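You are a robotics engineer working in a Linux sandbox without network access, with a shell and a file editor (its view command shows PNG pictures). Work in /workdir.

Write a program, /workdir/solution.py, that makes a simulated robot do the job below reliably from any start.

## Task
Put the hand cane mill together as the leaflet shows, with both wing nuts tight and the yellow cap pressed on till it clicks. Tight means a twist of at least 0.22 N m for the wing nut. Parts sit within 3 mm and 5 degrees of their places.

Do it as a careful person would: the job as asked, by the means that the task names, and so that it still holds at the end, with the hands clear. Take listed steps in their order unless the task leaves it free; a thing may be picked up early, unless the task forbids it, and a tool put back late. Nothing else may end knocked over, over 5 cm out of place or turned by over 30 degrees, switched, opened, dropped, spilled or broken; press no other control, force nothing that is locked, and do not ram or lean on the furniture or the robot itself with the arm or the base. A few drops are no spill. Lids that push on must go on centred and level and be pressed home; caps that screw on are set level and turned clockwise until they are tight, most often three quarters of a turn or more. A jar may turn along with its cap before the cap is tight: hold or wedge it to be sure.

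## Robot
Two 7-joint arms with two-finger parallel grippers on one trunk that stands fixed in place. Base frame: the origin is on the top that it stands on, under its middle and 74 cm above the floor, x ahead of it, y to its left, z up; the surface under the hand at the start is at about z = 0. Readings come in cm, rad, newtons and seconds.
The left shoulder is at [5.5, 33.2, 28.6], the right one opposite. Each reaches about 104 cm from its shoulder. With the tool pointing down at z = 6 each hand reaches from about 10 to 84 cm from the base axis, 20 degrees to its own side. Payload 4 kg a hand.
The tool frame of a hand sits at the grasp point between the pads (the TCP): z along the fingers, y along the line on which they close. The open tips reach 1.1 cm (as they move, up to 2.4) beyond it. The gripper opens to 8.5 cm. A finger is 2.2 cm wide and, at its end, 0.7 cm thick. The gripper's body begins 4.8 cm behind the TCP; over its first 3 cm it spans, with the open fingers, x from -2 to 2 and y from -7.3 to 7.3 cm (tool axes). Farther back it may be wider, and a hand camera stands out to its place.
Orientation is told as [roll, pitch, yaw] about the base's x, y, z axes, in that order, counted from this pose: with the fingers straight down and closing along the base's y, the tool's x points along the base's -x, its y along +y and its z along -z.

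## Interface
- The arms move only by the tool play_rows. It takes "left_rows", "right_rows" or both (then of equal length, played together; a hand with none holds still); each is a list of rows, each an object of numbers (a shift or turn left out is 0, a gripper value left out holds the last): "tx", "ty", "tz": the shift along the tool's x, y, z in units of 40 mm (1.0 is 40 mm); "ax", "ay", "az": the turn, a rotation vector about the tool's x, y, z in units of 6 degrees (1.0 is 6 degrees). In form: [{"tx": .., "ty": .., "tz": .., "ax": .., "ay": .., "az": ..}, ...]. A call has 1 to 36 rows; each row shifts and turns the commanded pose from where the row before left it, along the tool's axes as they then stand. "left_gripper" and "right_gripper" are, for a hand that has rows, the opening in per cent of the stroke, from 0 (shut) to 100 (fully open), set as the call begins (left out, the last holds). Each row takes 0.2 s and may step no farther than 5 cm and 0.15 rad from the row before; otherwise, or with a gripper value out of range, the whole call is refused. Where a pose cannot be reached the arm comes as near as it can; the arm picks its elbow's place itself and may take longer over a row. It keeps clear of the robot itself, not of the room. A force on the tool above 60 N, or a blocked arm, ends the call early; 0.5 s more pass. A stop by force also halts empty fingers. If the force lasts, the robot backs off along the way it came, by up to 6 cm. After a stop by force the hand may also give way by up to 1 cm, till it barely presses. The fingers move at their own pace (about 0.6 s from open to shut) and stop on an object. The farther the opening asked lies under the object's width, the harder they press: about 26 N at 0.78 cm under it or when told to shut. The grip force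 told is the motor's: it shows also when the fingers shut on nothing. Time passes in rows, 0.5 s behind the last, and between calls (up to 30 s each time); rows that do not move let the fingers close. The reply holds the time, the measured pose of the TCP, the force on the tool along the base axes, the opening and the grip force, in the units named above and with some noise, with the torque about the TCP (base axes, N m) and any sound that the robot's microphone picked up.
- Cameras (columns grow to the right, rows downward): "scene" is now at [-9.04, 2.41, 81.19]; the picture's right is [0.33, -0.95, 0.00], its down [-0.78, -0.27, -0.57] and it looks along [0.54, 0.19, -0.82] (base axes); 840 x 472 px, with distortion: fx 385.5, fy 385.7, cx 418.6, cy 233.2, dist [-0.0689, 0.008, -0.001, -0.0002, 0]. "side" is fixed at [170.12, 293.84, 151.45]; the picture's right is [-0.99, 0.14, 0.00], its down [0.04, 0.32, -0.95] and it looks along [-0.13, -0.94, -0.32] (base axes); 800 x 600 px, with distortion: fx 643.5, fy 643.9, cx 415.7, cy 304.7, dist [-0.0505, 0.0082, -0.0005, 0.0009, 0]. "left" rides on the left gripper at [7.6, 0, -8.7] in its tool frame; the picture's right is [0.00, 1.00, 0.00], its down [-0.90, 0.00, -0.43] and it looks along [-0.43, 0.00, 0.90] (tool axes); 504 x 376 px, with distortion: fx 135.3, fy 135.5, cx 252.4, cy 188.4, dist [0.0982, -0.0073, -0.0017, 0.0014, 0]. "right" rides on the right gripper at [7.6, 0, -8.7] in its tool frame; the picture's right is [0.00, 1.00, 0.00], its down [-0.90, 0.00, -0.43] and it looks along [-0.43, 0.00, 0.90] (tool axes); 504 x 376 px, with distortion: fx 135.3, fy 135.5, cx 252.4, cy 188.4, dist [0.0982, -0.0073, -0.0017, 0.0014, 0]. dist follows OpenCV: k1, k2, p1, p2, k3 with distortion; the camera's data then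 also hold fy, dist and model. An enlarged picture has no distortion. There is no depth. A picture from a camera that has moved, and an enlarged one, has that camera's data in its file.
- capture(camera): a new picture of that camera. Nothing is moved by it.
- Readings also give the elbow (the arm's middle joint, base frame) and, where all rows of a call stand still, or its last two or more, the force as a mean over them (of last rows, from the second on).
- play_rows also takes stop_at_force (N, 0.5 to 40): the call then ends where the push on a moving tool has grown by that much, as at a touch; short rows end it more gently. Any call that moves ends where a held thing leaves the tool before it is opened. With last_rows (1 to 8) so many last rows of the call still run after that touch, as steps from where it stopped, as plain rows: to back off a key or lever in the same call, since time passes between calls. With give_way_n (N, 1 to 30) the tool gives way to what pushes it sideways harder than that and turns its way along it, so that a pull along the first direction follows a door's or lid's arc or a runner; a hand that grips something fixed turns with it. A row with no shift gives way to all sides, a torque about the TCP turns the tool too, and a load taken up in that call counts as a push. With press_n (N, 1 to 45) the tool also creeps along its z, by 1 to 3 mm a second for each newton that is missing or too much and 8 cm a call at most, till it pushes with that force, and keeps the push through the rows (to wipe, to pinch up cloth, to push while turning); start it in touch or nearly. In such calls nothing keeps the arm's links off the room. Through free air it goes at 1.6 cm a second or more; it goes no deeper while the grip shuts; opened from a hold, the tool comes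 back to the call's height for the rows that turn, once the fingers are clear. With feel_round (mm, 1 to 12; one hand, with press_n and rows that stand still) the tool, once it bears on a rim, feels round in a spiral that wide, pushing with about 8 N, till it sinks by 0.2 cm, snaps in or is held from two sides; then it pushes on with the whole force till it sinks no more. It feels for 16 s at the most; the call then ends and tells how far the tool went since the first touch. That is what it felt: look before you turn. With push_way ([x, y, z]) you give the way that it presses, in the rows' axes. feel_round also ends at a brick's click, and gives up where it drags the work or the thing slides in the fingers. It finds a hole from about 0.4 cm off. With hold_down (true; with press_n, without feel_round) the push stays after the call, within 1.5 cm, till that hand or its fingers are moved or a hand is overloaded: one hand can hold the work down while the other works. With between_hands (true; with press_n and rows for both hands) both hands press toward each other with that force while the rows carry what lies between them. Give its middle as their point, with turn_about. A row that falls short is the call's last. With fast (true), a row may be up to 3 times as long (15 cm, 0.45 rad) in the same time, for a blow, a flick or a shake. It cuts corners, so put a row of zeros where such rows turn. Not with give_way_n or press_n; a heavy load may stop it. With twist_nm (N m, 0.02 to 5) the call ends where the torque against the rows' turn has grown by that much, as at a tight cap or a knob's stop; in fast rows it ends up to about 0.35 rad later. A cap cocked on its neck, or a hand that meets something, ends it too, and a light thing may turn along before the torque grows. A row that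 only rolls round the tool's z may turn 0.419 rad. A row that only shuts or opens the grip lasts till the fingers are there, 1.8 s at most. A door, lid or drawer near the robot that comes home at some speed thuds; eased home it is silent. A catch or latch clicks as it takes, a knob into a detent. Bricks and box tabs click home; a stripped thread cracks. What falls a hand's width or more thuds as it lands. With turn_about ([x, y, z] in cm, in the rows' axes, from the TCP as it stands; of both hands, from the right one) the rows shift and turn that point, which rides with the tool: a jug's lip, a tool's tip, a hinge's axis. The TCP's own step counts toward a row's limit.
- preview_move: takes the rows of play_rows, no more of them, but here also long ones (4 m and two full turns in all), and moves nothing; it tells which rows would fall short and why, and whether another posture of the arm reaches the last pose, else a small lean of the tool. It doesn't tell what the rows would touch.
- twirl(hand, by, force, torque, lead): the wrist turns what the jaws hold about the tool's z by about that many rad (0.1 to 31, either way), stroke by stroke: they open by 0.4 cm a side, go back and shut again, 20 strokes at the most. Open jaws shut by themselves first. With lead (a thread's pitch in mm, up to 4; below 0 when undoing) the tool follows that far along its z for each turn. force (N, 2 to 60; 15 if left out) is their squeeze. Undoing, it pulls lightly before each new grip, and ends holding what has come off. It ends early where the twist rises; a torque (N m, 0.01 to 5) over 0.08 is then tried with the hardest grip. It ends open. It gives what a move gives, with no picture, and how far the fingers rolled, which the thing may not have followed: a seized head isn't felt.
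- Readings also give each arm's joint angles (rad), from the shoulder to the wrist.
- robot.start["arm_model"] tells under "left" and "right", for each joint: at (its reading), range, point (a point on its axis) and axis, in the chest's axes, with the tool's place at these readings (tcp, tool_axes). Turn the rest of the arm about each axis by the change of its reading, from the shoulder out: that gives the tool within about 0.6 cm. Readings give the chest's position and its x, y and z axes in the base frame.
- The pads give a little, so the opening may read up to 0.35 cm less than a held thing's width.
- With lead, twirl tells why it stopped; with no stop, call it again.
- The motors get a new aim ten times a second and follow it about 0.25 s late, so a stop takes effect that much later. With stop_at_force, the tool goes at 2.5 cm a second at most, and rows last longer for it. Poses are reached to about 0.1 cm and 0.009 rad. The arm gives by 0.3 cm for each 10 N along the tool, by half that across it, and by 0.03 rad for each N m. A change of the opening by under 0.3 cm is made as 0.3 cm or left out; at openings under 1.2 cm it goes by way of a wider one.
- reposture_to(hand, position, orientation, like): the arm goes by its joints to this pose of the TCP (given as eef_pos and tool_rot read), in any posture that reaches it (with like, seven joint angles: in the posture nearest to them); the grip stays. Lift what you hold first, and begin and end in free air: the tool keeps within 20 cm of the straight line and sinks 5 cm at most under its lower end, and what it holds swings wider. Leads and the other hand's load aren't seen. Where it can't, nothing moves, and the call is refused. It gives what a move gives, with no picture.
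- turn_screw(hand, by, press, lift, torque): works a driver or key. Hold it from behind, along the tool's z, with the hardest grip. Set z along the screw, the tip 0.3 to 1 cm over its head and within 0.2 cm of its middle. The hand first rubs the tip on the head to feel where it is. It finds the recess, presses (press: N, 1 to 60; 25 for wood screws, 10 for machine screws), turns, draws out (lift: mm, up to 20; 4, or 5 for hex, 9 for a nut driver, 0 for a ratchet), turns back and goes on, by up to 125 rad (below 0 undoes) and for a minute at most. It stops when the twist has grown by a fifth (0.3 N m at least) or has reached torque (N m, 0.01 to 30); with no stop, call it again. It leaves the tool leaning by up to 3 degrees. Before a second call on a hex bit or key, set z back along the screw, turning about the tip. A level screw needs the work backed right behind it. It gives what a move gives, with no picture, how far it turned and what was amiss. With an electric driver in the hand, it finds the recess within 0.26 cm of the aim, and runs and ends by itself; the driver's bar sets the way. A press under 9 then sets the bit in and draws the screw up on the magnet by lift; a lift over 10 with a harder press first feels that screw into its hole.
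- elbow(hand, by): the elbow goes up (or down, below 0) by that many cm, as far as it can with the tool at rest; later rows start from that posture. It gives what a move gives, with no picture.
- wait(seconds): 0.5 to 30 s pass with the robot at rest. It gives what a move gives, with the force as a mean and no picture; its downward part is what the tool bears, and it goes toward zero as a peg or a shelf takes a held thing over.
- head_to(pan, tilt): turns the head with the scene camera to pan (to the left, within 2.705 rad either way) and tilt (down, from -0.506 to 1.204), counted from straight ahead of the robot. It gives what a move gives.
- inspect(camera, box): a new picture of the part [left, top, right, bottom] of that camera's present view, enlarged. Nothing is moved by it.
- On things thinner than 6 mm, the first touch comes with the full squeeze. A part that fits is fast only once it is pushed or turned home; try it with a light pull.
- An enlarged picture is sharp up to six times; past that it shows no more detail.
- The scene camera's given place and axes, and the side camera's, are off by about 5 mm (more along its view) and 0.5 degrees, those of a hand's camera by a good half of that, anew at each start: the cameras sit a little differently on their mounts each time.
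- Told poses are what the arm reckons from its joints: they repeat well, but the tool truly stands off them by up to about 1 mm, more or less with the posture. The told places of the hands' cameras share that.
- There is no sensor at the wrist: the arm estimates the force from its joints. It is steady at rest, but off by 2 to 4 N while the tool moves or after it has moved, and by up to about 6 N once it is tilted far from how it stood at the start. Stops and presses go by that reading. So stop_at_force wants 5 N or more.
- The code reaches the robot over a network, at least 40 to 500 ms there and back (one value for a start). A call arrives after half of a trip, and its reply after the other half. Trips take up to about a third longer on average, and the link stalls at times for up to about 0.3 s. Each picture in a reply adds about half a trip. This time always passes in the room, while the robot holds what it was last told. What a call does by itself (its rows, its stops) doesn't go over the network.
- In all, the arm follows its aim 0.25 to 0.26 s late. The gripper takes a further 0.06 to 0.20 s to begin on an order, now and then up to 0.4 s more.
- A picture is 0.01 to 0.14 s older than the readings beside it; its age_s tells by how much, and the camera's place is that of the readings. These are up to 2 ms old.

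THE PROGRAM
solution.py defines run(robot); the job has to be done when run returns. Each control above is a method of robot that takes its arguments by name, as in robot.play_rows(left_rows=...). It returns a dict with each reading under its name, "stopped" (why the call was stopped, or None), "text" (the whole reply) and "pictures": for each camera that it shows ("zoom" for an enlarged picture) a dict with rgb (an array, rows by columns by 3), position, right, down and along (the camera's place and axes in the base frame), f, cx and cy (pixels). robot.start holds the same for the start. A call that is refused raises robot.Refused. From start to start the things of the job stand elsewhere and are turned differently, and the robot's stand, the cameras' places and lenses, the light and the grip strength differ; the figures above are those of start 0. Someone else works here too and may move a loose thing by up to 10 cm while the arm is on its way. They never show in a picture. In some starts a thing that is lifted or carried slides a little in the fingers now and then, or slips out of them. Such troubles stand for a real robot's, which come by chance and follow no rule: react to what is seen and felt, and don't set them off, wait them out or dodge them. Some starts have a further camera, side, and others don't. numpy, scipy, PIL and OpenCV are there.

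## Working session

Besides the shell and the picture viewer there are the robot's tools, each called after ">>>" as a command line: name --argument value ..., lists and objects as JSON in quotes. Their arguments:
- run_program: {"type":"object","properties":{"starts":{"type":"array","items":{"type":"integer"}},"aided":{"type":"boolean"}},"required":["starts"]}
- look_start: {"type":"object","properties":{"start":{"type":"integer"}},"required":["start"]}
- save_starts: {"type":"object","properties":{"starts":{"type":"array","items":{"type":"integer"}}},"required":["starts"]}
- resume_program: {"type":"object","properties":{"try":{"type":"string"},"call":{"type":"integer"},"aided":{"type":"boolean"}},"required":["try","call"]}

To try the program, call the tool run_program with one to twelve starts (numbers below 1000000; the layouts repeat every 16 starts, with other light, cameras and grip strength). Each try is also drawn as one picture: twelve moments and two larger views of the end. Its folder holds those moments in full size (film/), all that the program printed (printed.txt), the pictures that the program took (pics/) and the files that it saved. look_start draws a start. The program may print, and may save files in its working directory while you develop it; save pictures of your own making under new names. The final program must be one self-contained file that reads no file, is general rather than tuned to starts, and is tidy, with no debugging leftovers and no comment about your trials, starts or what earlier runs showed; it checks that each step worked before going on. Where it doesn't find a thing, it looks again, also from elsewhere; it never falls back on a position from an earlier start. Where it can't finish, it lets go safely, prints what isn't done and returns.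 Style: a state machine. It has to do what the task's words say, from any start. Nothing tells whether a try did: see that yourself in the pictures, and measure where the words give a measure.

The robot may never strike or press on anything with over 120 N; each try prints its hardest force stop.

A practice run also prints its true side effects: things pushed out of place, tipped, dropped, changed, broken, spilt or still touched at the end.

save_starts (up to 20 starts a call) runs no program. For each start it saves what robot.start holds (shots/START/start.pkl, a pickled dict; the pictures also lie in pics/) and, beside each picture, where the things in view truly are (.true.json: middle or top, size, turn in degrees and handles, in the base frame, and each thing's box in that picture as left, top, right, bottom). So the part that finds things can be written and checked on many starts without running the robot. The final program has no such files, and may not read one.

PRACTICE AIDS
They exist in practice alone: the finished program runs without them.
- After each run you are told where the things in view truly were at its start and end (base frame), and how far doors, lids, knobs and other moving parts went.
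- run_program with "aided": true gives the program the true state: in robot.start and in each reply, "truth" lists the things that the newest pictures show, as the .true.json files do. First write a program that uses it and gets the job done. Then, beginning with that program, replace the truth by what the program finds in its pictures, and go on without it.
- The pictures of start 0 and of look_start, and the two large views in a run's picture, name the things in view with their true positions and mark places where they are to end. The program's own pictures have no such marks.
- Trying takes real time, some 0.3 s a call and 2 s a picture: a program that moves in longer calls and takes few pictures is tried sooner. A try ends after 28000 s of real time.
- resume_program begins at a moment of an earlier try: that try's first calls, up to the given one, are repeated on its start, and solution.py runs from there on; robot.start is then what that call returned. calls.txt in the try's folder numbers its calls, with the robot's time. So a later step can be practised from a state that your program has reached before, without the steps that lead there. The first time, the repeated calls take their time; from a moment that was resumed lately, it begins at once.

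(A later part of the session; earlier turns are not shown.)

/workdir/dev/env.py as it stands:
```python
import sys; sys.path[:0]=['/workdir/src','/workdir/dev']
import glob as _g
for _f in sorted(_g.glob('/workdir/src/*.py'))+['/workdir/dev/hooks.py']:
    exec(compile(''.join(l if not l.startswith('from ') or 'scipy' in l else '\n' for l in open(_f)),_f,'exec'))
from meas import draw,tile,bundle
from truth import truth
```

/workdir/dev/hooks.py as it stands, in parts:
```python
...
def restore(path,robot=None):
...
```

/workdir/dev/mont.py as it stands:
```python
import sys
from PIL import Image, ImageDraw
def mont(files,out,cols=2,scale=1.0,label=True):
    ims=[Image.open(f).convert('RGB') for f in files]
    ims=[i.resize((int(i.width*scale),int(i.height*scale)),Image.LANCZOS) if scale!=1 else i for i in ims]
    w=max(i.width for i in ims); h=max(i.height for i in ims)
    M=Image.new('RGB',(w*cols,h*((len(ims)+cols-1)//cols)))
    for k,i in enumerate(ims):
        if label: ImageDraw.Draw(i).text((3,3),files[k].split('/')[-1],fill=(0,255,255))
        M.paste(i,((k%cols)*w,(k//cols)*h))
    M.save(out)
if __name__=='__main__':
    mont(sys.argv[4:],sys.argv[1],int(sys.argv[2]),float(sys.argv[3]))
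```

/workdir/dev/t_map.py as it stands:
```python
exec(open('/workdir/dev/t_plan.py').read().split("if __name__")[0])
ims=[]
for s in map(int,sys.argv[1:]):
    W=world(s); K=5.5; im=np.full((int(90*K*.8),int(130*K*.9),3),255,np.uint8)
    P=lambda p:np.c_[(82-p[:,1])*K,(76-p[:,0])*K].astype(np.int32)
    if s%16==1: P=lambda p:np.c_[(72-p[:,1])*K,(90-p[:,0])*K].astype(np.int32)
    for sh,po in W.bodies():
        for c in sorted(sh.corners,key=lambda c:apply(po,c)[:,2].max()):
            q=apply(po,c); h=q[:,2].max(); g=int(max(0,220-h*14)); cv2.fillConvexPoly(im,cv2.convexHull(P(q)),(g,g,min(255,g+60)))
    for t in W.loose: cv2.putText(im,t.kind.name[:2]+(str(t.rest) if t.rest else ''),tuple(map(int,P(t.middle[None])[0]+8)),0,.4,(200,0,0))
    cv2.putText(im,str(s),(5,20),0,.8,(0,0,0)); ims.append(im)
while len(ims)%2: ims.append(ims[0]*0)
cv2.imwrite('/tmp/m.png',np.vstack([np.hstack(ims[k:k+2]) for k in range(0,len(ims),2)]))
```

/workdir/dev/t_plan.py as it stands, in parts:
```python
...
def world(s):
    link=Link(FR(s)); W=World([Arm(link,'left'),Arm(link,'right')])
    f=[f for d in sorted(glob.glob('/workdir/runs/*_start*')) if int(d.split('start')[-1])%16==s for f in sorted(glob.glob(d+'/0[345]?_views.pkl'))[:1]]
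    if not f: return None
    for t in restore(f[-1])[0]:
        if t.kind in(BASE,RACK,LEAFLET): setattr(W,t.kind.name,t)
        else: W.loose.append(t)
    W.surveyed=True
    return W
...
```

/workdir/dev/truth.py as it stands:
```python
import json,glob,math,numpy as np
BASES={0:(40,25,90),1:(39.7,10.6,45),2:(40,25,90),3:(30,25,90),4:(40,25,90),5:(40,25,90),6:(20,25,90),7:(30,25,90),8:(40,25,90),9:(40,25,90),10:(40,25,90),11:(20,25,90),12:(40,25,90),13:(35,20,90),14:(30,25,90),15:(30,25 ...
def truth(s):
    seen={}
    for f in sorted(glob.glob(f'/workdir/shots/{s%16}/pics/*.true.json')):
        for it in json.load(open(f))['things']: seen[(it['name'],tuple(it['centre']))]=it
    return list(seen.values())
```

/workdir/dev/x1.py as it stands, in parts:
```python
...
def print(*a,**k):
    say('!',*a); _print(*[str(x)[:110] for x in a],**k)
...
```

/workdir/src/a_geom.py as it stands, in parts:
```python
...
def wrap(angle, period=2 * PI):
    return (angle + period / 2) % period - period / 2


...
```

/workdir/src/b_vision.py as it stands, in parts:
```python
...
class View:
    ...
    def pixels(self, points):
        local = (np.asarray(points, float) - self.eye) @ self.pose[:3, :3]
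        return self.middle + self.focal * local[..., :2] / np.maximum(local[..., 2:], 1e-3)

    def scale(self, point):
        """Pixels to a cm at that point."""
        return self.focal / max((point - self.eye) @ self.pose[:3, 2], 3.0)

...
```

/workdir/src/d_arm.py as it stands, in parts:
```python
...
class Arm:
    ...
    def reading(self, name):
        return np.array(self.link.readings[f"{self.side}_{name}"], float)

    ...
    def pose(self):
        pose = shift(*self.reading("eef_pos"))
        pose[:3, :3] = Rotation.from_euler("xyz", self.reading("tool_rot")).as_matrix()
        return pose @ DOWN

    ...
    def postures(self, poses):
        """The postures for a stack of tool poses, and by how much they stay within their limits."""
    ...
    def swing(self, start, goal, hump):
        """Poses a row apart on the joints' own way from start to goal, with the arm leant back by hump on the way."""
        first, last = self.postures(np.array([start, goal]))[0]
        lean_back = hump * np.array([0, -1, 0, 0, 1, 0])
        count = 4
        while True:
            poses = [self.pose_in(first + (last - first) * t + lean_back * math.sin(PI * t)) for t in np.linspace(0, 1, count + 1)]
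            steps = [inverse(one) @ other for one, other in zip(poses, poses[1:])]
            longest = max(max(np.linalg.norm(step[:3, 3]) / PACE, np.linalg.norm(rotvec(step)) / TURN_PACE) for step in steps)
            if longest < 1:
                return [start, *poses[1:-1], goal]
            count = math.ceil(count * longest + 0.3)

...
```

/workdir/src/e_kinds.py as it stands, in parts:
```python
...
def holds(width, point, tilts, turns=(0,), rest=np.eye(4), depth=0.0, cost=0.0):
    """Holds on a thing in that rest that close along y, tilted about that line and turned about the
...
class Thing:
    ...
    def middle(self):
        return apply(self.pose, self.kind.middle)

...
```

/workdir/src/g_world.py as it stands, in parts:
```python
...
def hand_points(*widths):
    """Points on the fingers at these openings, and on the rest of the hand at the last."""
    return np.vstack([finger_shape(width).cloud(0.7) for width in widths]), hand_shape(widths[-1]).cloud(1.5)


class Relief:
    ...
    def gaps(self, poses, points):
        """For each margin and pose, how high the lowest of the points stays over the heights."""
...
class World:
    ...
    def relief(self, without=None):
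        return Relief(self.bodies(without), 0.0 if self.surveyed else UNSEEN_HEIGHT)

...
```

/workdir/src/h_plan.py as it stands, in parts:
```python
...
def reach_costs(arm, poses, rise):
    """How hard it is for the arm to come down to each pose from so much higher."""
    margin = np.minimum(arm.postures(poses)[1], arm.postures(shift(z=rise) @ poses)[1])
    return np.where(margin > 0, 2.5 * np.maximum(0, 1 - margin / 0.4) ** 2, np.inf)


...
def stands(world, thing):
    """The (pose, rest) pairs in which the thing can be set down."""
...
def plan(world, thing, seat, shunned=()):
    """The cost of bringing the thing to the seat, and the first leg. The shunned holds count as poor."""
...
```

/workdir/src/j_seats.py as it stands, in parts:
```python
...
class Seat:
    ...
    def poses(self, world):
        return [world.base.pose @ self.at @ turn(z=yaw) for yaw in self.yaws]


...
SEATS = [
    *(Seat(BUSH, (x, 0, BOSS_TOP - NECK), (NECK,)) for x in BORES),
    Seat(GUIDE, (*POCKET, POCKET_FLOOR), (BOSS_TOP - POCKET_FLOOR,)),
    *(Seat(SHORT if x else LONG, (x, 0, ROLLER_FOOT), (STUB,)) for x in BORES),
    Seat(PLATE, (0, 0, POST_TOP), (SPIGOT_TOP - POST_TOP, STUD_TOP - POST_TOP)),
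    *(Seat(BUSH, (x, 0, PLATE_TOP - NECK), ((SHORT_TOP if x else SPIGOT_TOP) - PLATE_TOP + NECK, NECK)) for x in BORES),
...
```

```bash
cd /workdir && python3 - <<'EOF'
import re
p='src/d_arm.py'; s=open(p).read()
s=s.replace('''        first, last = self.postures(np.array([start, goal]))[0]
        lean_back''','''        first, last = self.postures(np.array([start, goal]))[0]
        roll = self.sign * self.reading("joint angles")[6]
        first[5] = roll + wrap(first[5] - roll)
        lean_back''')
open(p,'w').write(s)
p='dev/t_plan.py'; s=open(p).read()
s=s.replace("sorted(glob.glob(d+'/0[345]?_views.pkl'))[:1]]","(glob.glob(d+'/world.pkl') or sorted(glob.glob(d+'/0[345]?_views.pkl'))[:1])]")
open(p,'w').write(s)
EOF
cat runs/032_start8/log.txt | cut -c1-150; time python3 dev/t_plan.py 2 4 5 6 7 8 9 11 12 13 14; python3 dev/t_map.py 5 6 8 9 11 13
```

```text
3 base 0.82
35 survey 13 17 ['bush'] [0.93, 0.96]
40 seek 0.00 [40.9 25.0 .00] ['bush']
44 seek 0.00 [51.0 25.0 -.00] ['bush']
47 seek 0.00 [27.0 25.0 .00] ['bush']
50 seek 0.00 [51.0 48.0 -.00] ['bush']
52 seek 0.00 [51.0 2.0 .00] ['bush']
54 seek 0.00 [27.0 48.0 -.00] ['bush']
56 seek 0.00 [27.0 2.0 .00] ['bush']
59 seek 0.00 [51.0 -21.0 .00] ['bush']
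62 seek 0.00 [51.0 71.0 -.00] ['bush']
64 seek 0.00 [27.0 -21.0 .00] ['bush']
66 seek 0.00 [27.0 71.0 -.00] ['bush']
68 seek 0.55 [40.9 25.0 .00] ['bush']
70 seek 0.55 [51.0 25.0 -.00] ['bush']
73 seek 0.55 [27.0 25.0 .00] ['bush']
76 seek 0.55 [51.0 48.0 -.00] ['bush']
80 seek 0.55 [51.0 2.0 .00] []
clock 247.0
2 plate l2.9(20>20); bush r3.1(20>20); wing  l10.3(47>66) l0.4(0>0); wing  l13.6(0>0) l9.3(47>66) l0.4(0>0)
4 short FAIL; plate l2.9(20>20); wing  FAIL; wing  FAIL
5 short r5.3(70>20); plate l2.9(20>20); bush r2.9(20>20); wing  l8.3(47>66) l0.3(0>0); wing  l11.7(20>20) l7.3(47>66) l0.3(0>0); gear r7.6(20>20) l0.5(20>20); cap l5.1(20>20) l1.0(0>0)
6 short l3.2(20>20); plate l5.3(20>20); bush FAIL; wing  l8.1(47>66) l0.7(0>0); wing  l13.5(47>66) l3.6(0>0); gear l2.6(40>40); crank l3.7(20>20)
7 plate l3.0(20>20); wing  l11.3(47>66) l1.2(0>0); wing  l11.9(0>0) l7.9(47>66) l1.0(0>0); gear FAIL; cap l5.7(20>20) l1.6(0>0)
8 short FAIL; plate l3.2(20>20); bush FAIL; wing  l8.2(47>66) l0.3(0>0); wing  l10.9(0>0) l6.9(47>66) l0.3(0>0); gear l3.3(40>40); cap l5.5(20>20) l1.2(0>0)
9 short r6.4(25>65) l0.0(0>0); plate l4.2(20>20); wing  l7.5(47>66) l0.3(0>0); wing  l11.2(0>0) l7.9(47>66) l0.3(0>0)
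11 short l6.5(35>55) l0.3(20>20); short r7.3(25>65) l1.0(20>20); plate l4.0(20>20); bush l9.6(55>35) l3.6(43>47); wing  l10.9(47>66) l1.8(0>0); wing  l16.9(20>20) l12.1(47>66) l3.6(0>0); crank l4.2(20>20)
12 short FAIL; plate l2.9(20>20); bush r7.0(8>8) l1.6(23>40); wing  l11.0(0>0) l7.0(47>66) l0.3(0>0); wing  l11.0(0>0) l7.0(47>66) l0.3(0>0); gear r3.2(20>20)
13 short l6.0(35>55) l0.0(0>0); plate FAIL; bush r3.8(20>20); wing  l8.2(47>66) l0.7(0>0); wing  l13.2(47>47) l7.9(47>66) l0.4(0>0)
14 plate r2.9(20>20); wing  l10.3(47>66) l1.1(0>0); wing  l13.8(20>20) l9.3(47>66) l1.4(0>0); gear FAIL
real	0m47.635s
user	0m47.555s
sys	0m0.276s
```

View /tmp/m.png

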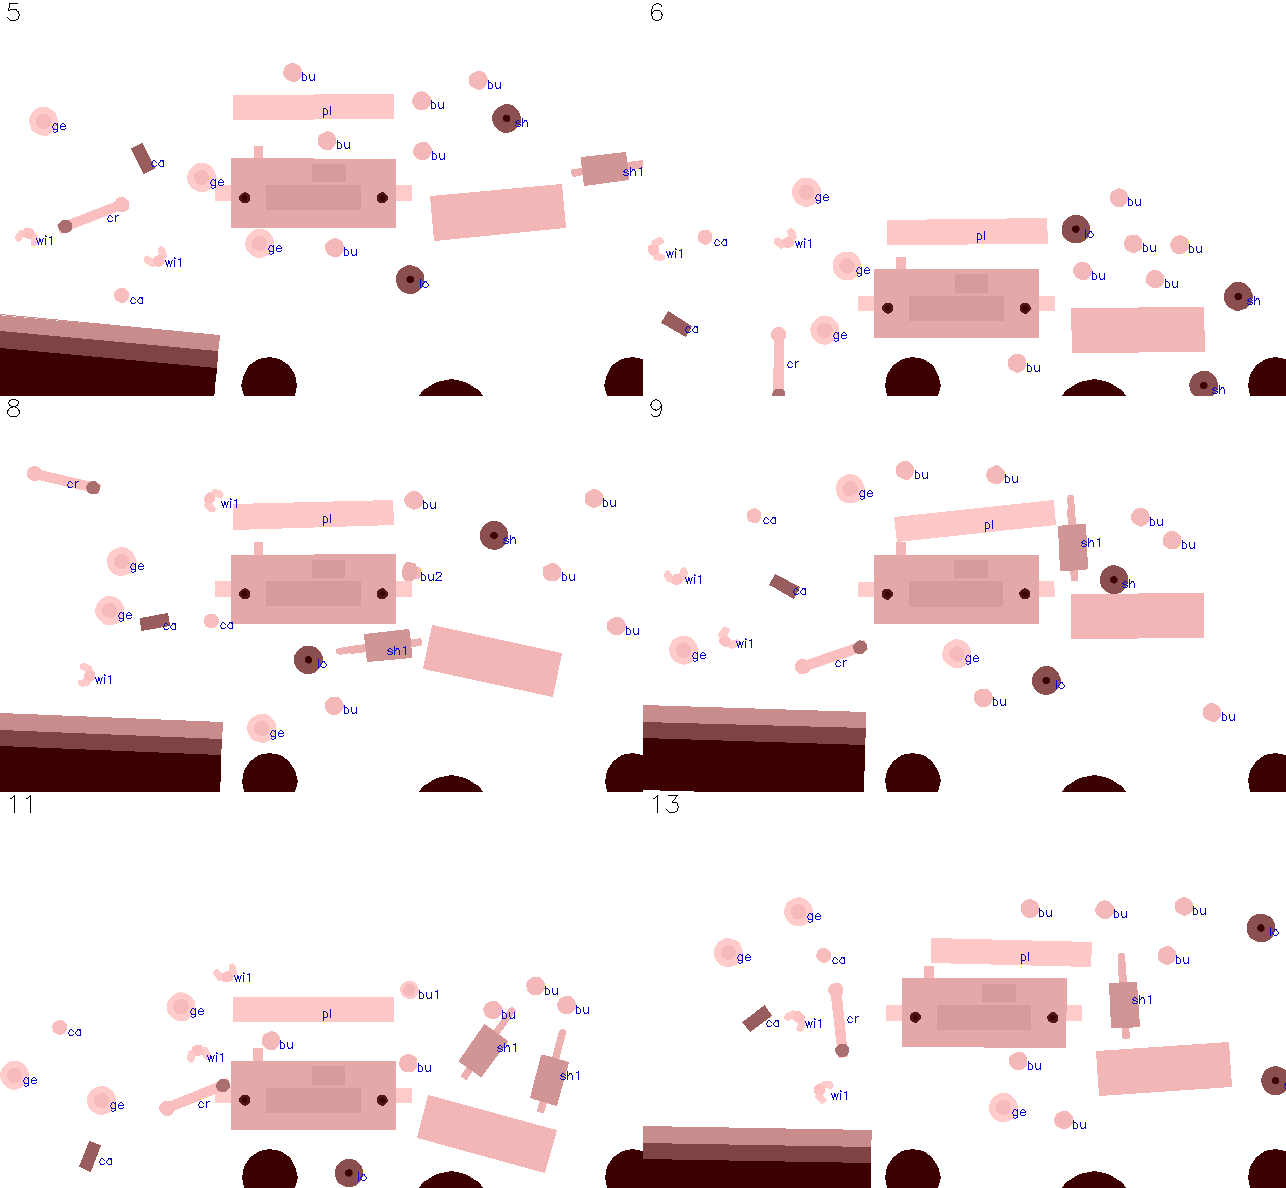

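```bash
cd /workdir && cat > dev/t_why.py <<'EOF'
exec(open('/workdir/dev/t_plan.py').read().split("if __name__")[0])
def why(W,th,relief):
    kind=th.kind; T=np.array([th.pose@a@h.pose for h in kind.holds for a in kind.alike]); H=[h for h in kind.holds for a in kind.alike]
    lev=(np.abs(T[:,2,1])<0.1)&(T[:,2,2]<-0.3); T=T[lev]; H=[h for h,l in zip(H,lev) if l]
    reach=np.array([np.isfinite(reach_costs(a,T,7)) for a in W.arms]).any(0)
    f=np.array([relief.gaps(t[None],hand_points(h.width,h.opening)[0])[0,0]>0.1 for t,h in zip(T,H)])
    g=np.array([relief.gaps(t[None],hand_points(h.width,h.opening)[1])[1,0]>0.4 for t,h in zip(T,H)])
    return f'n{len(T)} reach{reach.sum()} fing{f.sum()} hand{g.sum()} f&h{(f&g).sum()} all{(f&g&reach).sum()}'
for s in map(int,sys.argv[1:]):
    W=world(s); W0=world(s)
    for seat in SEATS:
        c=[t for t in W.loose if t.kind is seat.kind]
        cost,th=min(((plan(W,t,seat)[0],t) for t in c),key=lambda x:x[0])
        if not np.isfinite(cost):
            t0=min(W0.loose,key=lambda t:np.linalg.norm(t.middle-th.middle))
            print(s,th.kind.name,th.middle.round(0),th.rest,'now:',why(W,th,W.relief(th)),'| start:',why(W0,t0,W0.relief(t0)),'| stands',len(stands(W,th)))
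        W.loose.remove(th); th.pose=seat.poses(W)[0]; W.seated.append(th)
EOF
python3 dev/t_why.py 0 1 3 4 6 7 8 12 13 14; python3 dev/t_map.py 4 7 12 14
```

```text
0 plate [51. 32.  1.] 0 now: n36 reach36 fing0 hand4 f&h0 all0 | start: n36 reach36 fing0 hand4 f&h0 all0 | stands 0
0 wing nut [41. 44.  1.] 1 now: n17 reach14 fing0 hand5 f&h0 all0 | start: n17 reach14 fing0 hand8 f&h0 all0 | stands 96
1 plate [40. 25.  1.] 0 now: n36 reach32 fing0 hand4 f&h0 all0 | start: n36 reach32 fing0 hand6 f&h0 all0 | stands 0
3 crank [19. 41.  1.] 0 now: n6 reach2 fing6 hand5 f&h5 all1 | start: n6 reach2 fing6 hand6 f&h6 all2 | stands 8
4 short roller [ 37. -23.   3.] 1 now: n6 reach1 fing6 hand5 f&h5 all1 | start: n6 reach1 fing6 hand5 f&h5 all1 | stands 3
4 wing nut [50. 37.  1.] 1 now: n17 reach16 fing0 hand0 f&h0 all0 | start: n17 reach16 fing0 hand2 f&h0 all0 | stands 96
4 wing nut [41. 56.  1.] 1 now: n17 reach16 fing16 hand9 f&h9 all9 | start: n17 reach16 fing16 hand9 f&h9 all9 | stands 96
6 bush [10. 14.  1.] 0 now: n240 reach72 fing176 hand26 f&h26 all0 | start: n240 reach72 fing176 hand41 f&h41 all6 | stands 144
7 gear [21. 26.  1.] 0 now: n30 reach16 fing22 hand6 f&h6 all2 | start: n30 reach16 fing22 hand17 f&h17 all11 | stands 16
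8 short roller [30. 13.  3.] 1 now: n6 reach4 fing2 hand1 f&h0 all0 | start: n6 reach4 fing0 hand2 f&h0 all0 | stands 3
8 bush [44.  7.  2.] 2 now: n18 reach17 fing0 hand4 f&h0 all0 | start: n18 reach17 fing0 hand8 f&h0 all0 | stands 144
12 short roller [27. 13.  3.] 1 now: n6 reach2 fing4 hand4 f&h4 all1 | start: n6 reach2 fing4 hand4 f&h4 all1 | stands 3
13 plate [47. 15.  1.] 0 now: n36 reach36 fing4 hand0 f&h0 all0 | start: n36 reach36 fing4 hand0 f&h0 all0 | stands 0
14 gear [19. 27.  1.] 0 now: n30 reach14 fing30 hand5 f&h5 all2 | start: n30 reach14 fing30 hand13 f&h13 all8 | stands 16
```

View /tmp/m.png

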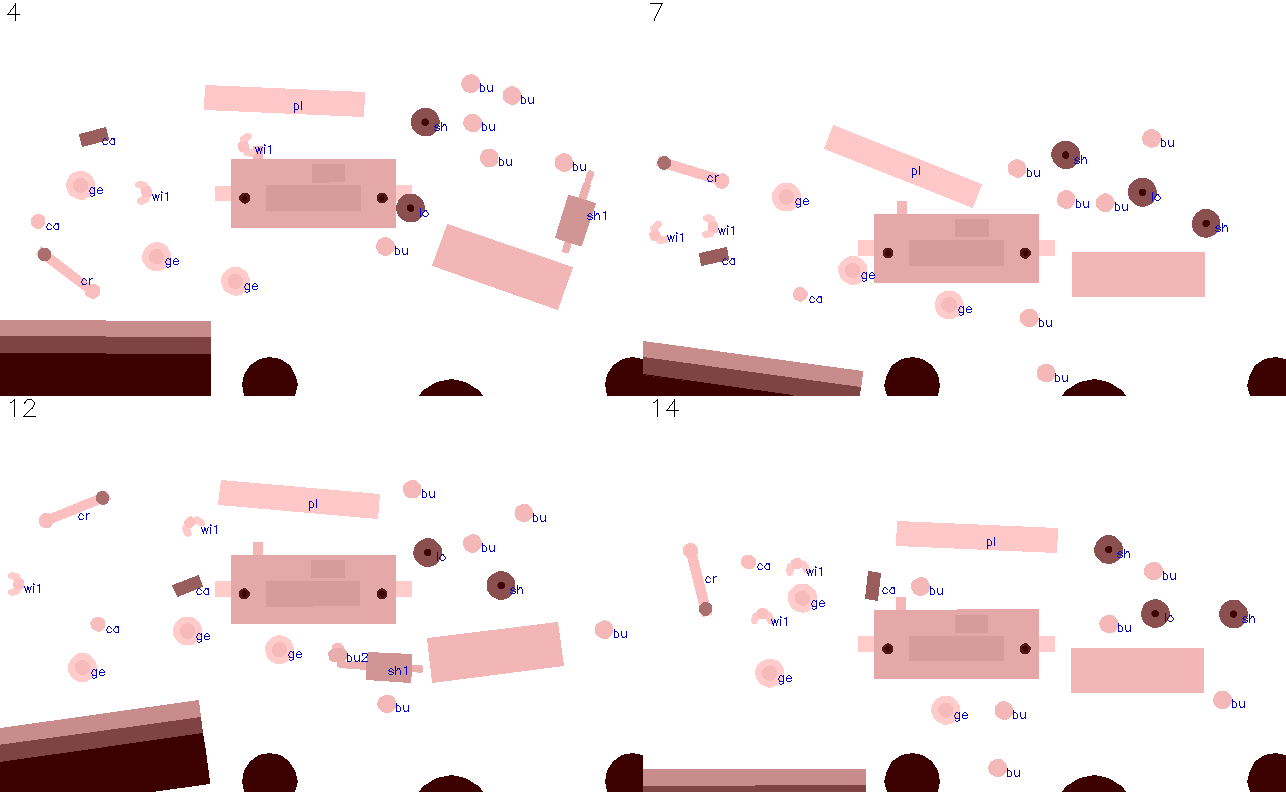

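```bash
cd /workdir && cat src/b_vision.py | sed -n 1,204p; ls runs/032_start8/*.pkl runs/033_start11/*.pkl | tr '\n' ' '
```

```text
from a_geom import *  # DEV


# ----------------------------------------------------------------------------------------------
# Pictures, and fitting shapes to their edges
# ----------------------------------------------------------------------------------------------
def camera_pose(data):
    pose = shift(*data["position"])
    axes = np.column_stack([data["right"], data["down"], data["along"]])
    pose[:3, :3] = Rotation.from_matrix(axes).as_matrix()
    return pose


class View:
    """A picture without distortion, with its camera's pose and the bodies that may stand in its way."""

    def __init__(self, data, pose, screens=()):
        self.rgb = data["rgb"]
        self.focal, self.middle = data["f"], np.array([data["cx"], data["cy"]])
        if "dist" in data:
            lens = np.array([[self.focal, 0, data["cx"]], [0, self.focal, data["cy"]], [0, 0, 1]])
            self.rgb = cv2.undistort(self.rgb, lens, np.array(data["dist"], float))
        self.pose = pose
        self.screens = list(screens)
        self.size = np.array(self.rgb.shape[1::-1])
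        self.smooth = cv2.GaussianBlur(self.rgb.astype(np.float32), (0, 0), 0.8)
        self.fields = {}

    @property
    def eye(self):
        return self.pose[:3, 3]

    def pixels(self, points):
        local = (np.asarray(points, float) - self.eye) @ self.pose[:3, :3]
        return self.middle + self.focal * local[..., :2] / np.maximum(local[..., 2:], 1e-3)

    def scale(self, point):
        """Pixels to a cm at that point."""
        return self.focal / max((point - self.eye) @ self.pose[:3, 2], 3.0)

    def rays(self, pixels):
        flat = (np.asarray(pixels, float) - self.middle) / self.focal
        return np.concatenate([flat, np.ones_like(flat[..., :1])], -1) @ self.pose[:3, :3].T

    def on_level(self, pixels, z):
        rays = self.rays(pixels)
        return self.eye + rays * ((z - self.eye[2]) / np.minimum(rays[..., 2:], -1e-3))

    def holds(self, pixels, border=3):
        return ((pixels > border) & (pixels < self.size - 1 - border)).all(-1)

    def sample(self, pixels, image=None):
        pixels = np.asarray(pixels, np.float32)
        return cv2.remap(self.smooth if image is None else image, pixels[..., 0], pixels[..., 1],
                         cv2.INTER_LINEAR, borderMode=cv2.BORDER_REPLICATE)

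    def clear(self, points, screens=()):
        """Which points lie in the picture with nothing known in front of them."""
        free = self.holds(self.pixels(points))
        for shape, pose in [*self.screens, *screens]:
            back = inverse(pose)
            free[free] = ~shape.hides(apply(back, self.eye), apply(back, points[free]))
        return free

    def cover(self, shape, pose, border=0):
        """The pixels that the shape covers, with a border of so many pixels."""
        mask = np.zeros(self.size[::-1], np.uint8)
        for corners in shape.corners:
            pixels = np.clip(self.pixels(apply(pose, corners)), -5000, 5000)
            cv2.fillConvexPoly(mask, cv2.convexHull(np.round(pixels * 8).astype(np.int32)), 1, shift=3)
        return cv2.dilate(mask, np.ones((2 * border + 1,) * 2, np.uint8)) > 0

    def trace(self, shape, pose, spacing=4.0, screens=()):
        """The shape's visible edge points in the base frame, their pixels and their normals there."""
        points, along = shape.seen_edges(apply(inverse(pose), self.eye), spacing / self.focal)
        points, along = apply(pose, points), along @ pose[:3, :3].T
        free = self.clear(points, [(shape, pose), *screens])
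        points, along = points[free], along[free]
        pixels = self.pixels(points)
        tangents = unit(self.pixels(points + 0.01 * along) - pixels)
        return points, pixels, tangents[:, ::-1] * (1, -1)

    def edge_field(self, blur):
        """For each pixel, the way its colour changes as a doubled angle, as long as the edge is clear."""
        level = max(0, round(2 * math.log2(max(blur, 1.0))))
        if level not in self.fields:
            blur = 2 ** (level / 2)
            image = cv2.GaussianBlur(self.smooth, (0, 0), 0.45 * blur)
            across, down = (cv2.Sobel(image, cv2.CV_32F, k, 1 - k, scale=1 / 8) for k in (1, 0))
            field = np.dstack([(across ** 2 - down ** 2).sum(2), 2 * (across * down).sum(2)])
            floor = (2.5 + 0.03 * image.mean(2)) ** 2 / blur
            field /= (np.linalg.norm(field, axis=2) + floor)[..., None]
            self.fields[level] = cv2.GaussianBlur(field, (0, 0), 0.7 * blur)
        return self.fields[level]

    def edges_across(self, pixels, normals, reach):
        """Where the colour changes along each normal: offsets in pixels, and how clearly (0 to 1).
        The slow changes of shadows and edges that run another way don't count."""
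        steps = np.arange(-reach - 5, reach + 6)
        line = pixels[:, None] + steps[None, :, None] * normals[:, None]
        tangents = normals[:, None, ::-1] * (1, -1)
        left, middle, right = (self.sample(line + k * tangents) for k in (-2, 0, 2))
        colour = (left + middle + right) / 3
        change = np.linalg.norm(colour[:, 2:] - colour[:, :-2], axis=2) / 2
        before, at, after = change[:, 3:-5], change[:, 4:-4], change[:, 5:-3]
        peaks = (at >= before) & (at > after)
        offsets = steps[5:-5] + np.where(peaks, (after - before) / np.maximum(4 * at - 2 * before - 2 * after, 1e-6), 0)
        stray = 0.4 * np.minimum(change[:, :-8], change[:, 8:]) + 0.12 * np.linalg.norm(right - left, axis=2)[:, 5:-5]
        contrast = np.maximum(at - stray, 0) / (1.2 + 0.012 * colour[:, 5:-5].mean(2))
        return offsets, peaks * contrast ** 2 / (1 + contrast ** 2) * (1 + 0.15 * np.log1p(contrast))


def settle(slopes, offsets, strengths, reach, stiffness, so_far):
    """The small change of parameters that draws the edge points onto the picture's edges.
    Neighbouring points err alike, so all together count as no more than 80."""
    change = np.zeros(slopes.shape[1])
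    for spread in np.geomspace(reach / 2, max(0.7, reach / 6), 10):
        pull = strengths * np.exp(-0.5 * ((offsets - (slopes @ change)[:, None]) / spread) ** 2)
        total = pull.sum(1)
        weights = total / (total + 0.15) * min(1, 80 / len(total)) / spread ** 2
        aims = (pull * offsets).sum(1) / (total + 1e-9)
        normal = slopes.T @ (slopes * weights[:, None]) + np.diag(stiffness)
        change = np.linalg.solve(normal, slopes.T @ (weights * aims) - stiffness * so_far)
    return change


def moved(pose, change, frame):
    """The pose after a small shift and turn along the axes of frame, about its origin."""
    return frame @ shift(*change[:3]) @ turn(*change[3:]) @ inverse(frame) @ pose


def edge_slopes(view, points, pixels, normals, frame):
    """How far each edge point moves along its normal for each of the six changes in frame."""
    axes = frame[:3, :3].T
    motions = [*axes, *(np.cross(axis, points - frame[:3, 3]) for axis in axes)]
    return np.column_stack([((view.pixels(points + 1e-4 * motion) - pixels) * normals).sum(1) for motion in motions]) * 1e4


def edge_hits(views, shape, pose, screens=()):
    """For each visible edge point of the shape, how well it lies on an edge of the picture (0 to 1)."""
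    hits = [np.zeros(0)]
    for view in views:
        _, pixels, normals = view.trace(shape, pose, 3.0, screens)
        if len(pixels):
            offsets, strengths = view.edges_across(pixels, normals, 2)
            hits.append(np.minimum(1, strengths * np.exp(-0.5 * (offsets / 1.1) ** 2)).max(1))
    return np.concatenate(hits)


def edge_support(views, shape, pose, screens=()):
    """The share of the shape's visible edges that the pictures show. A few points count for less."""
    hits = edge_hits(views, shape, pose, screens)
    return float(hits.sum() / (len(hits) + 6))


def fit(views, shape, pose, doubt, reaches=(8, 4, 3), frame=None, screens=()):
    """Draws the shape onto the pictures' edges. doubt: how far off the pose may be, along and
    about the axes of frame (upright axes at the shape's origin if left out)."""
    frame = shift(*pose[:3, 3]) if frame is None else frame
    stiffness = 1 / np.maximum(doubt, 1e-6) ** 2
    total = np.zeros(6)
    for reach in reaches:
        slopes, offsets, strengths = [], [], []
        for view in views:
            points, pixels, normals = view.trace(shape, pose, 3.0, screens)
            if len(points):
                slopes.append(edge_slopes(view, points, pixels, normals, frame))
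                offset, strength = view.edges_across(pixels, normals, reach)
                offsets.append(offset)
                strengths.append(strength)
        if sum(map(len, slopes)) < 12:
            break
        change = settle(np.vstack(slopes), np.vstack(offsets), np.vstack(strengths), reach, stiffness, total)
        total += change
        pose = moved(pose, change, frame)
    return pose


def search(view, shape, poses, span, axes=((1, 0, 0), (0, 1, 0)), keep=1, apart=0.0, screens=()):
    """Tries the poses, each shifted by up to span along two axes; gives the best (score, pose) pairs
    that are turned by about so many rad apart."""
    axes = np.array(axes, float)
    scale = view.scale(poses[0][:3, 3])
    step = max(2.0 / scale, span / 9)
    line = np.arange(-round(span / step), round(span / step) + 1) * step
    grid = np.stack(np.meshgrid(line, line), -1).reshape(-1, 2)
    field = view.edge_field(step * scale / 2)
    spacing = max(3.0, shape.girth * scale / 45)
    results = []
    for pose in poses:
        points, pixels, normals = view.trace(shape, pose, spacing, screens)
        if len(points) < 12:
            continue
        motion = np.stack([view.pixels(points + axis) - view.pixels(points - axis) for axis in axes]) / 2
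        tried = view.sample(pixels + np.tensordot(grid, motion, 1), field)
        doubled = np.c_[normals[:, 0] ** 2 - normals[:, 1] ** 2, 2 * normals[:, 0] * normals[:, 1]]
        scores = np.maximum((tried * doubled).sum(2), 0).sum(1) / (len(points) + 8)
        best = scores.argmax()
        results.append((float(scores[best]), shift(*grid[best] @ axes) @ pose))
    kept = []
    for score, pose in sorted(results, key=lambda result: -result[0]):
        if len(kept) < keep and all(np.abs(pose - other)[:3, :3].max() >= apart for _, other in kept):
            kept.append((score, pose))
    return kept
runs/032_start8/035_views.pkl runs/032_start8/040_views.pkl runs/032_start8/044_views.pkl runs/032_start8/047_views.pkl runs/032_start8/050_views.pkl runs/032_start8/052_views.pkl runs/032_start8/054_views.pkl runs/032_start8/056_views.pkl runs/032_start8/059_views.pkl runs/032_start8/062_views.pkl runs/032_start8/064_views.pkl runs/032_start8/066_views.pkl runs/032_start8/068_views.pkl runs/032_start8/070_views.pkl runs/032_start8/073_views.pkl runs/032_start8/076_views.pkl runs/032_start8/080_views.pkl runs/032_start8/world.pkl runs/033_start11/041_views.pkl runs/033_start11/world.pkl 
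```

```bash
cd /workdir && cat > dev/t_crop.py <<'EOF'
# t_crop.py views.pkl x y z half : crops round a point in all views, with the pool's readings there
exec(open('/workdir/dev/env.py').read())
things,views,pool=restore(sys.argv[1]); p=np.array(list(map(float,sys.argv[2:5]))); half=float(sys.argv[5])
for t in sorted(pool,key=lambda t:-t.score):
    if np.linalg.norm((t.middle-p)[:2])<4: print(t.kind.name,t.rest,t.middle,round(t.score,2),'*' if t in things else '')
ims=[]
for v in views:
    px=v.pixels(p[None])[0] if v.pixels(p[None]).ndim==2 else v.pixels(p)
    if not v.holds(px[None])[0]: continue
    r=half*v.scale(p); k=100/r
    M=np.array([[k,0,100-k*px[0]],[0,k,100-k*px[1]]]); ims.append(cv2.warpAffine(v.rgb,M,(200,200),flags=cv2.INTER_CUBIC))
ims=ims[:12]
while len(ims)%6: ims.append(ims[0]*0)
cv2.imwrite(sys.argv[6],np.vstack([np.hstack(ims[k:k+6]) for k in range(0,len(ims),6)])[...,::-1])
EOF
python3 dev/t_crop.py runs/032_start8/035_views.pkl 44.2 8.4 1.3 5 /tmp/a.png; echo; python3 dev/t_crop.py runs/033_start11/041_views.pkl 31.7 -7.9 2.6 13 /tmp/b.png; echo;  python3 dev/t_crop.py runs/033_start11/041_views.pkl 6.7 18.5 9 13 /tmp/c.png; python3 dev/mont.py /tmp/m.png 1 1 /tmp/a.png /tmp/b.png /tmp/c.png
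```

```text
bush 0 [44.22   8.341  1.5  ] 0.8 
cap 2 [43.867  7.844  1.25 ] 0.47 

short roller 1 [30.306 -6.832  2.51 ] 0.71 *
cane guide 2 [28.675 -5.869  1.1  ] 0.47 
cane guide 2 [28.71 -5.83  1.1 ] 0.43 
short roller 1 [33.977 -9.743  2.51 ] 0.25 

short roller 0 [ 6.737 18.576  7.7  ] 0.69 
short roller 0 [ 6.737 18.575  7.7  ] 0.69 
long roller 0 [ 6.732 18.57   7.7  ] 0.56 *
long roller 0 [ 6.731 18.57   7.7  ] 0.56 
cane guide 0 [ 6.252 19.242  4.5  ] 0.34 
cane guide 0 [ 6.443 18.84   4.5  ] 0.3 
cane guide 1 [ 5.926 19.505  4.5  ] 0.27 
cane guide 1 [ 7.1   17.817  4.5  ] 0.25 
cane guide 1 [ 5.448 17.931  4.5  ] 0.23 
cane guide 1 [ 7.325 19.68   4.5  ] 0.17 
```

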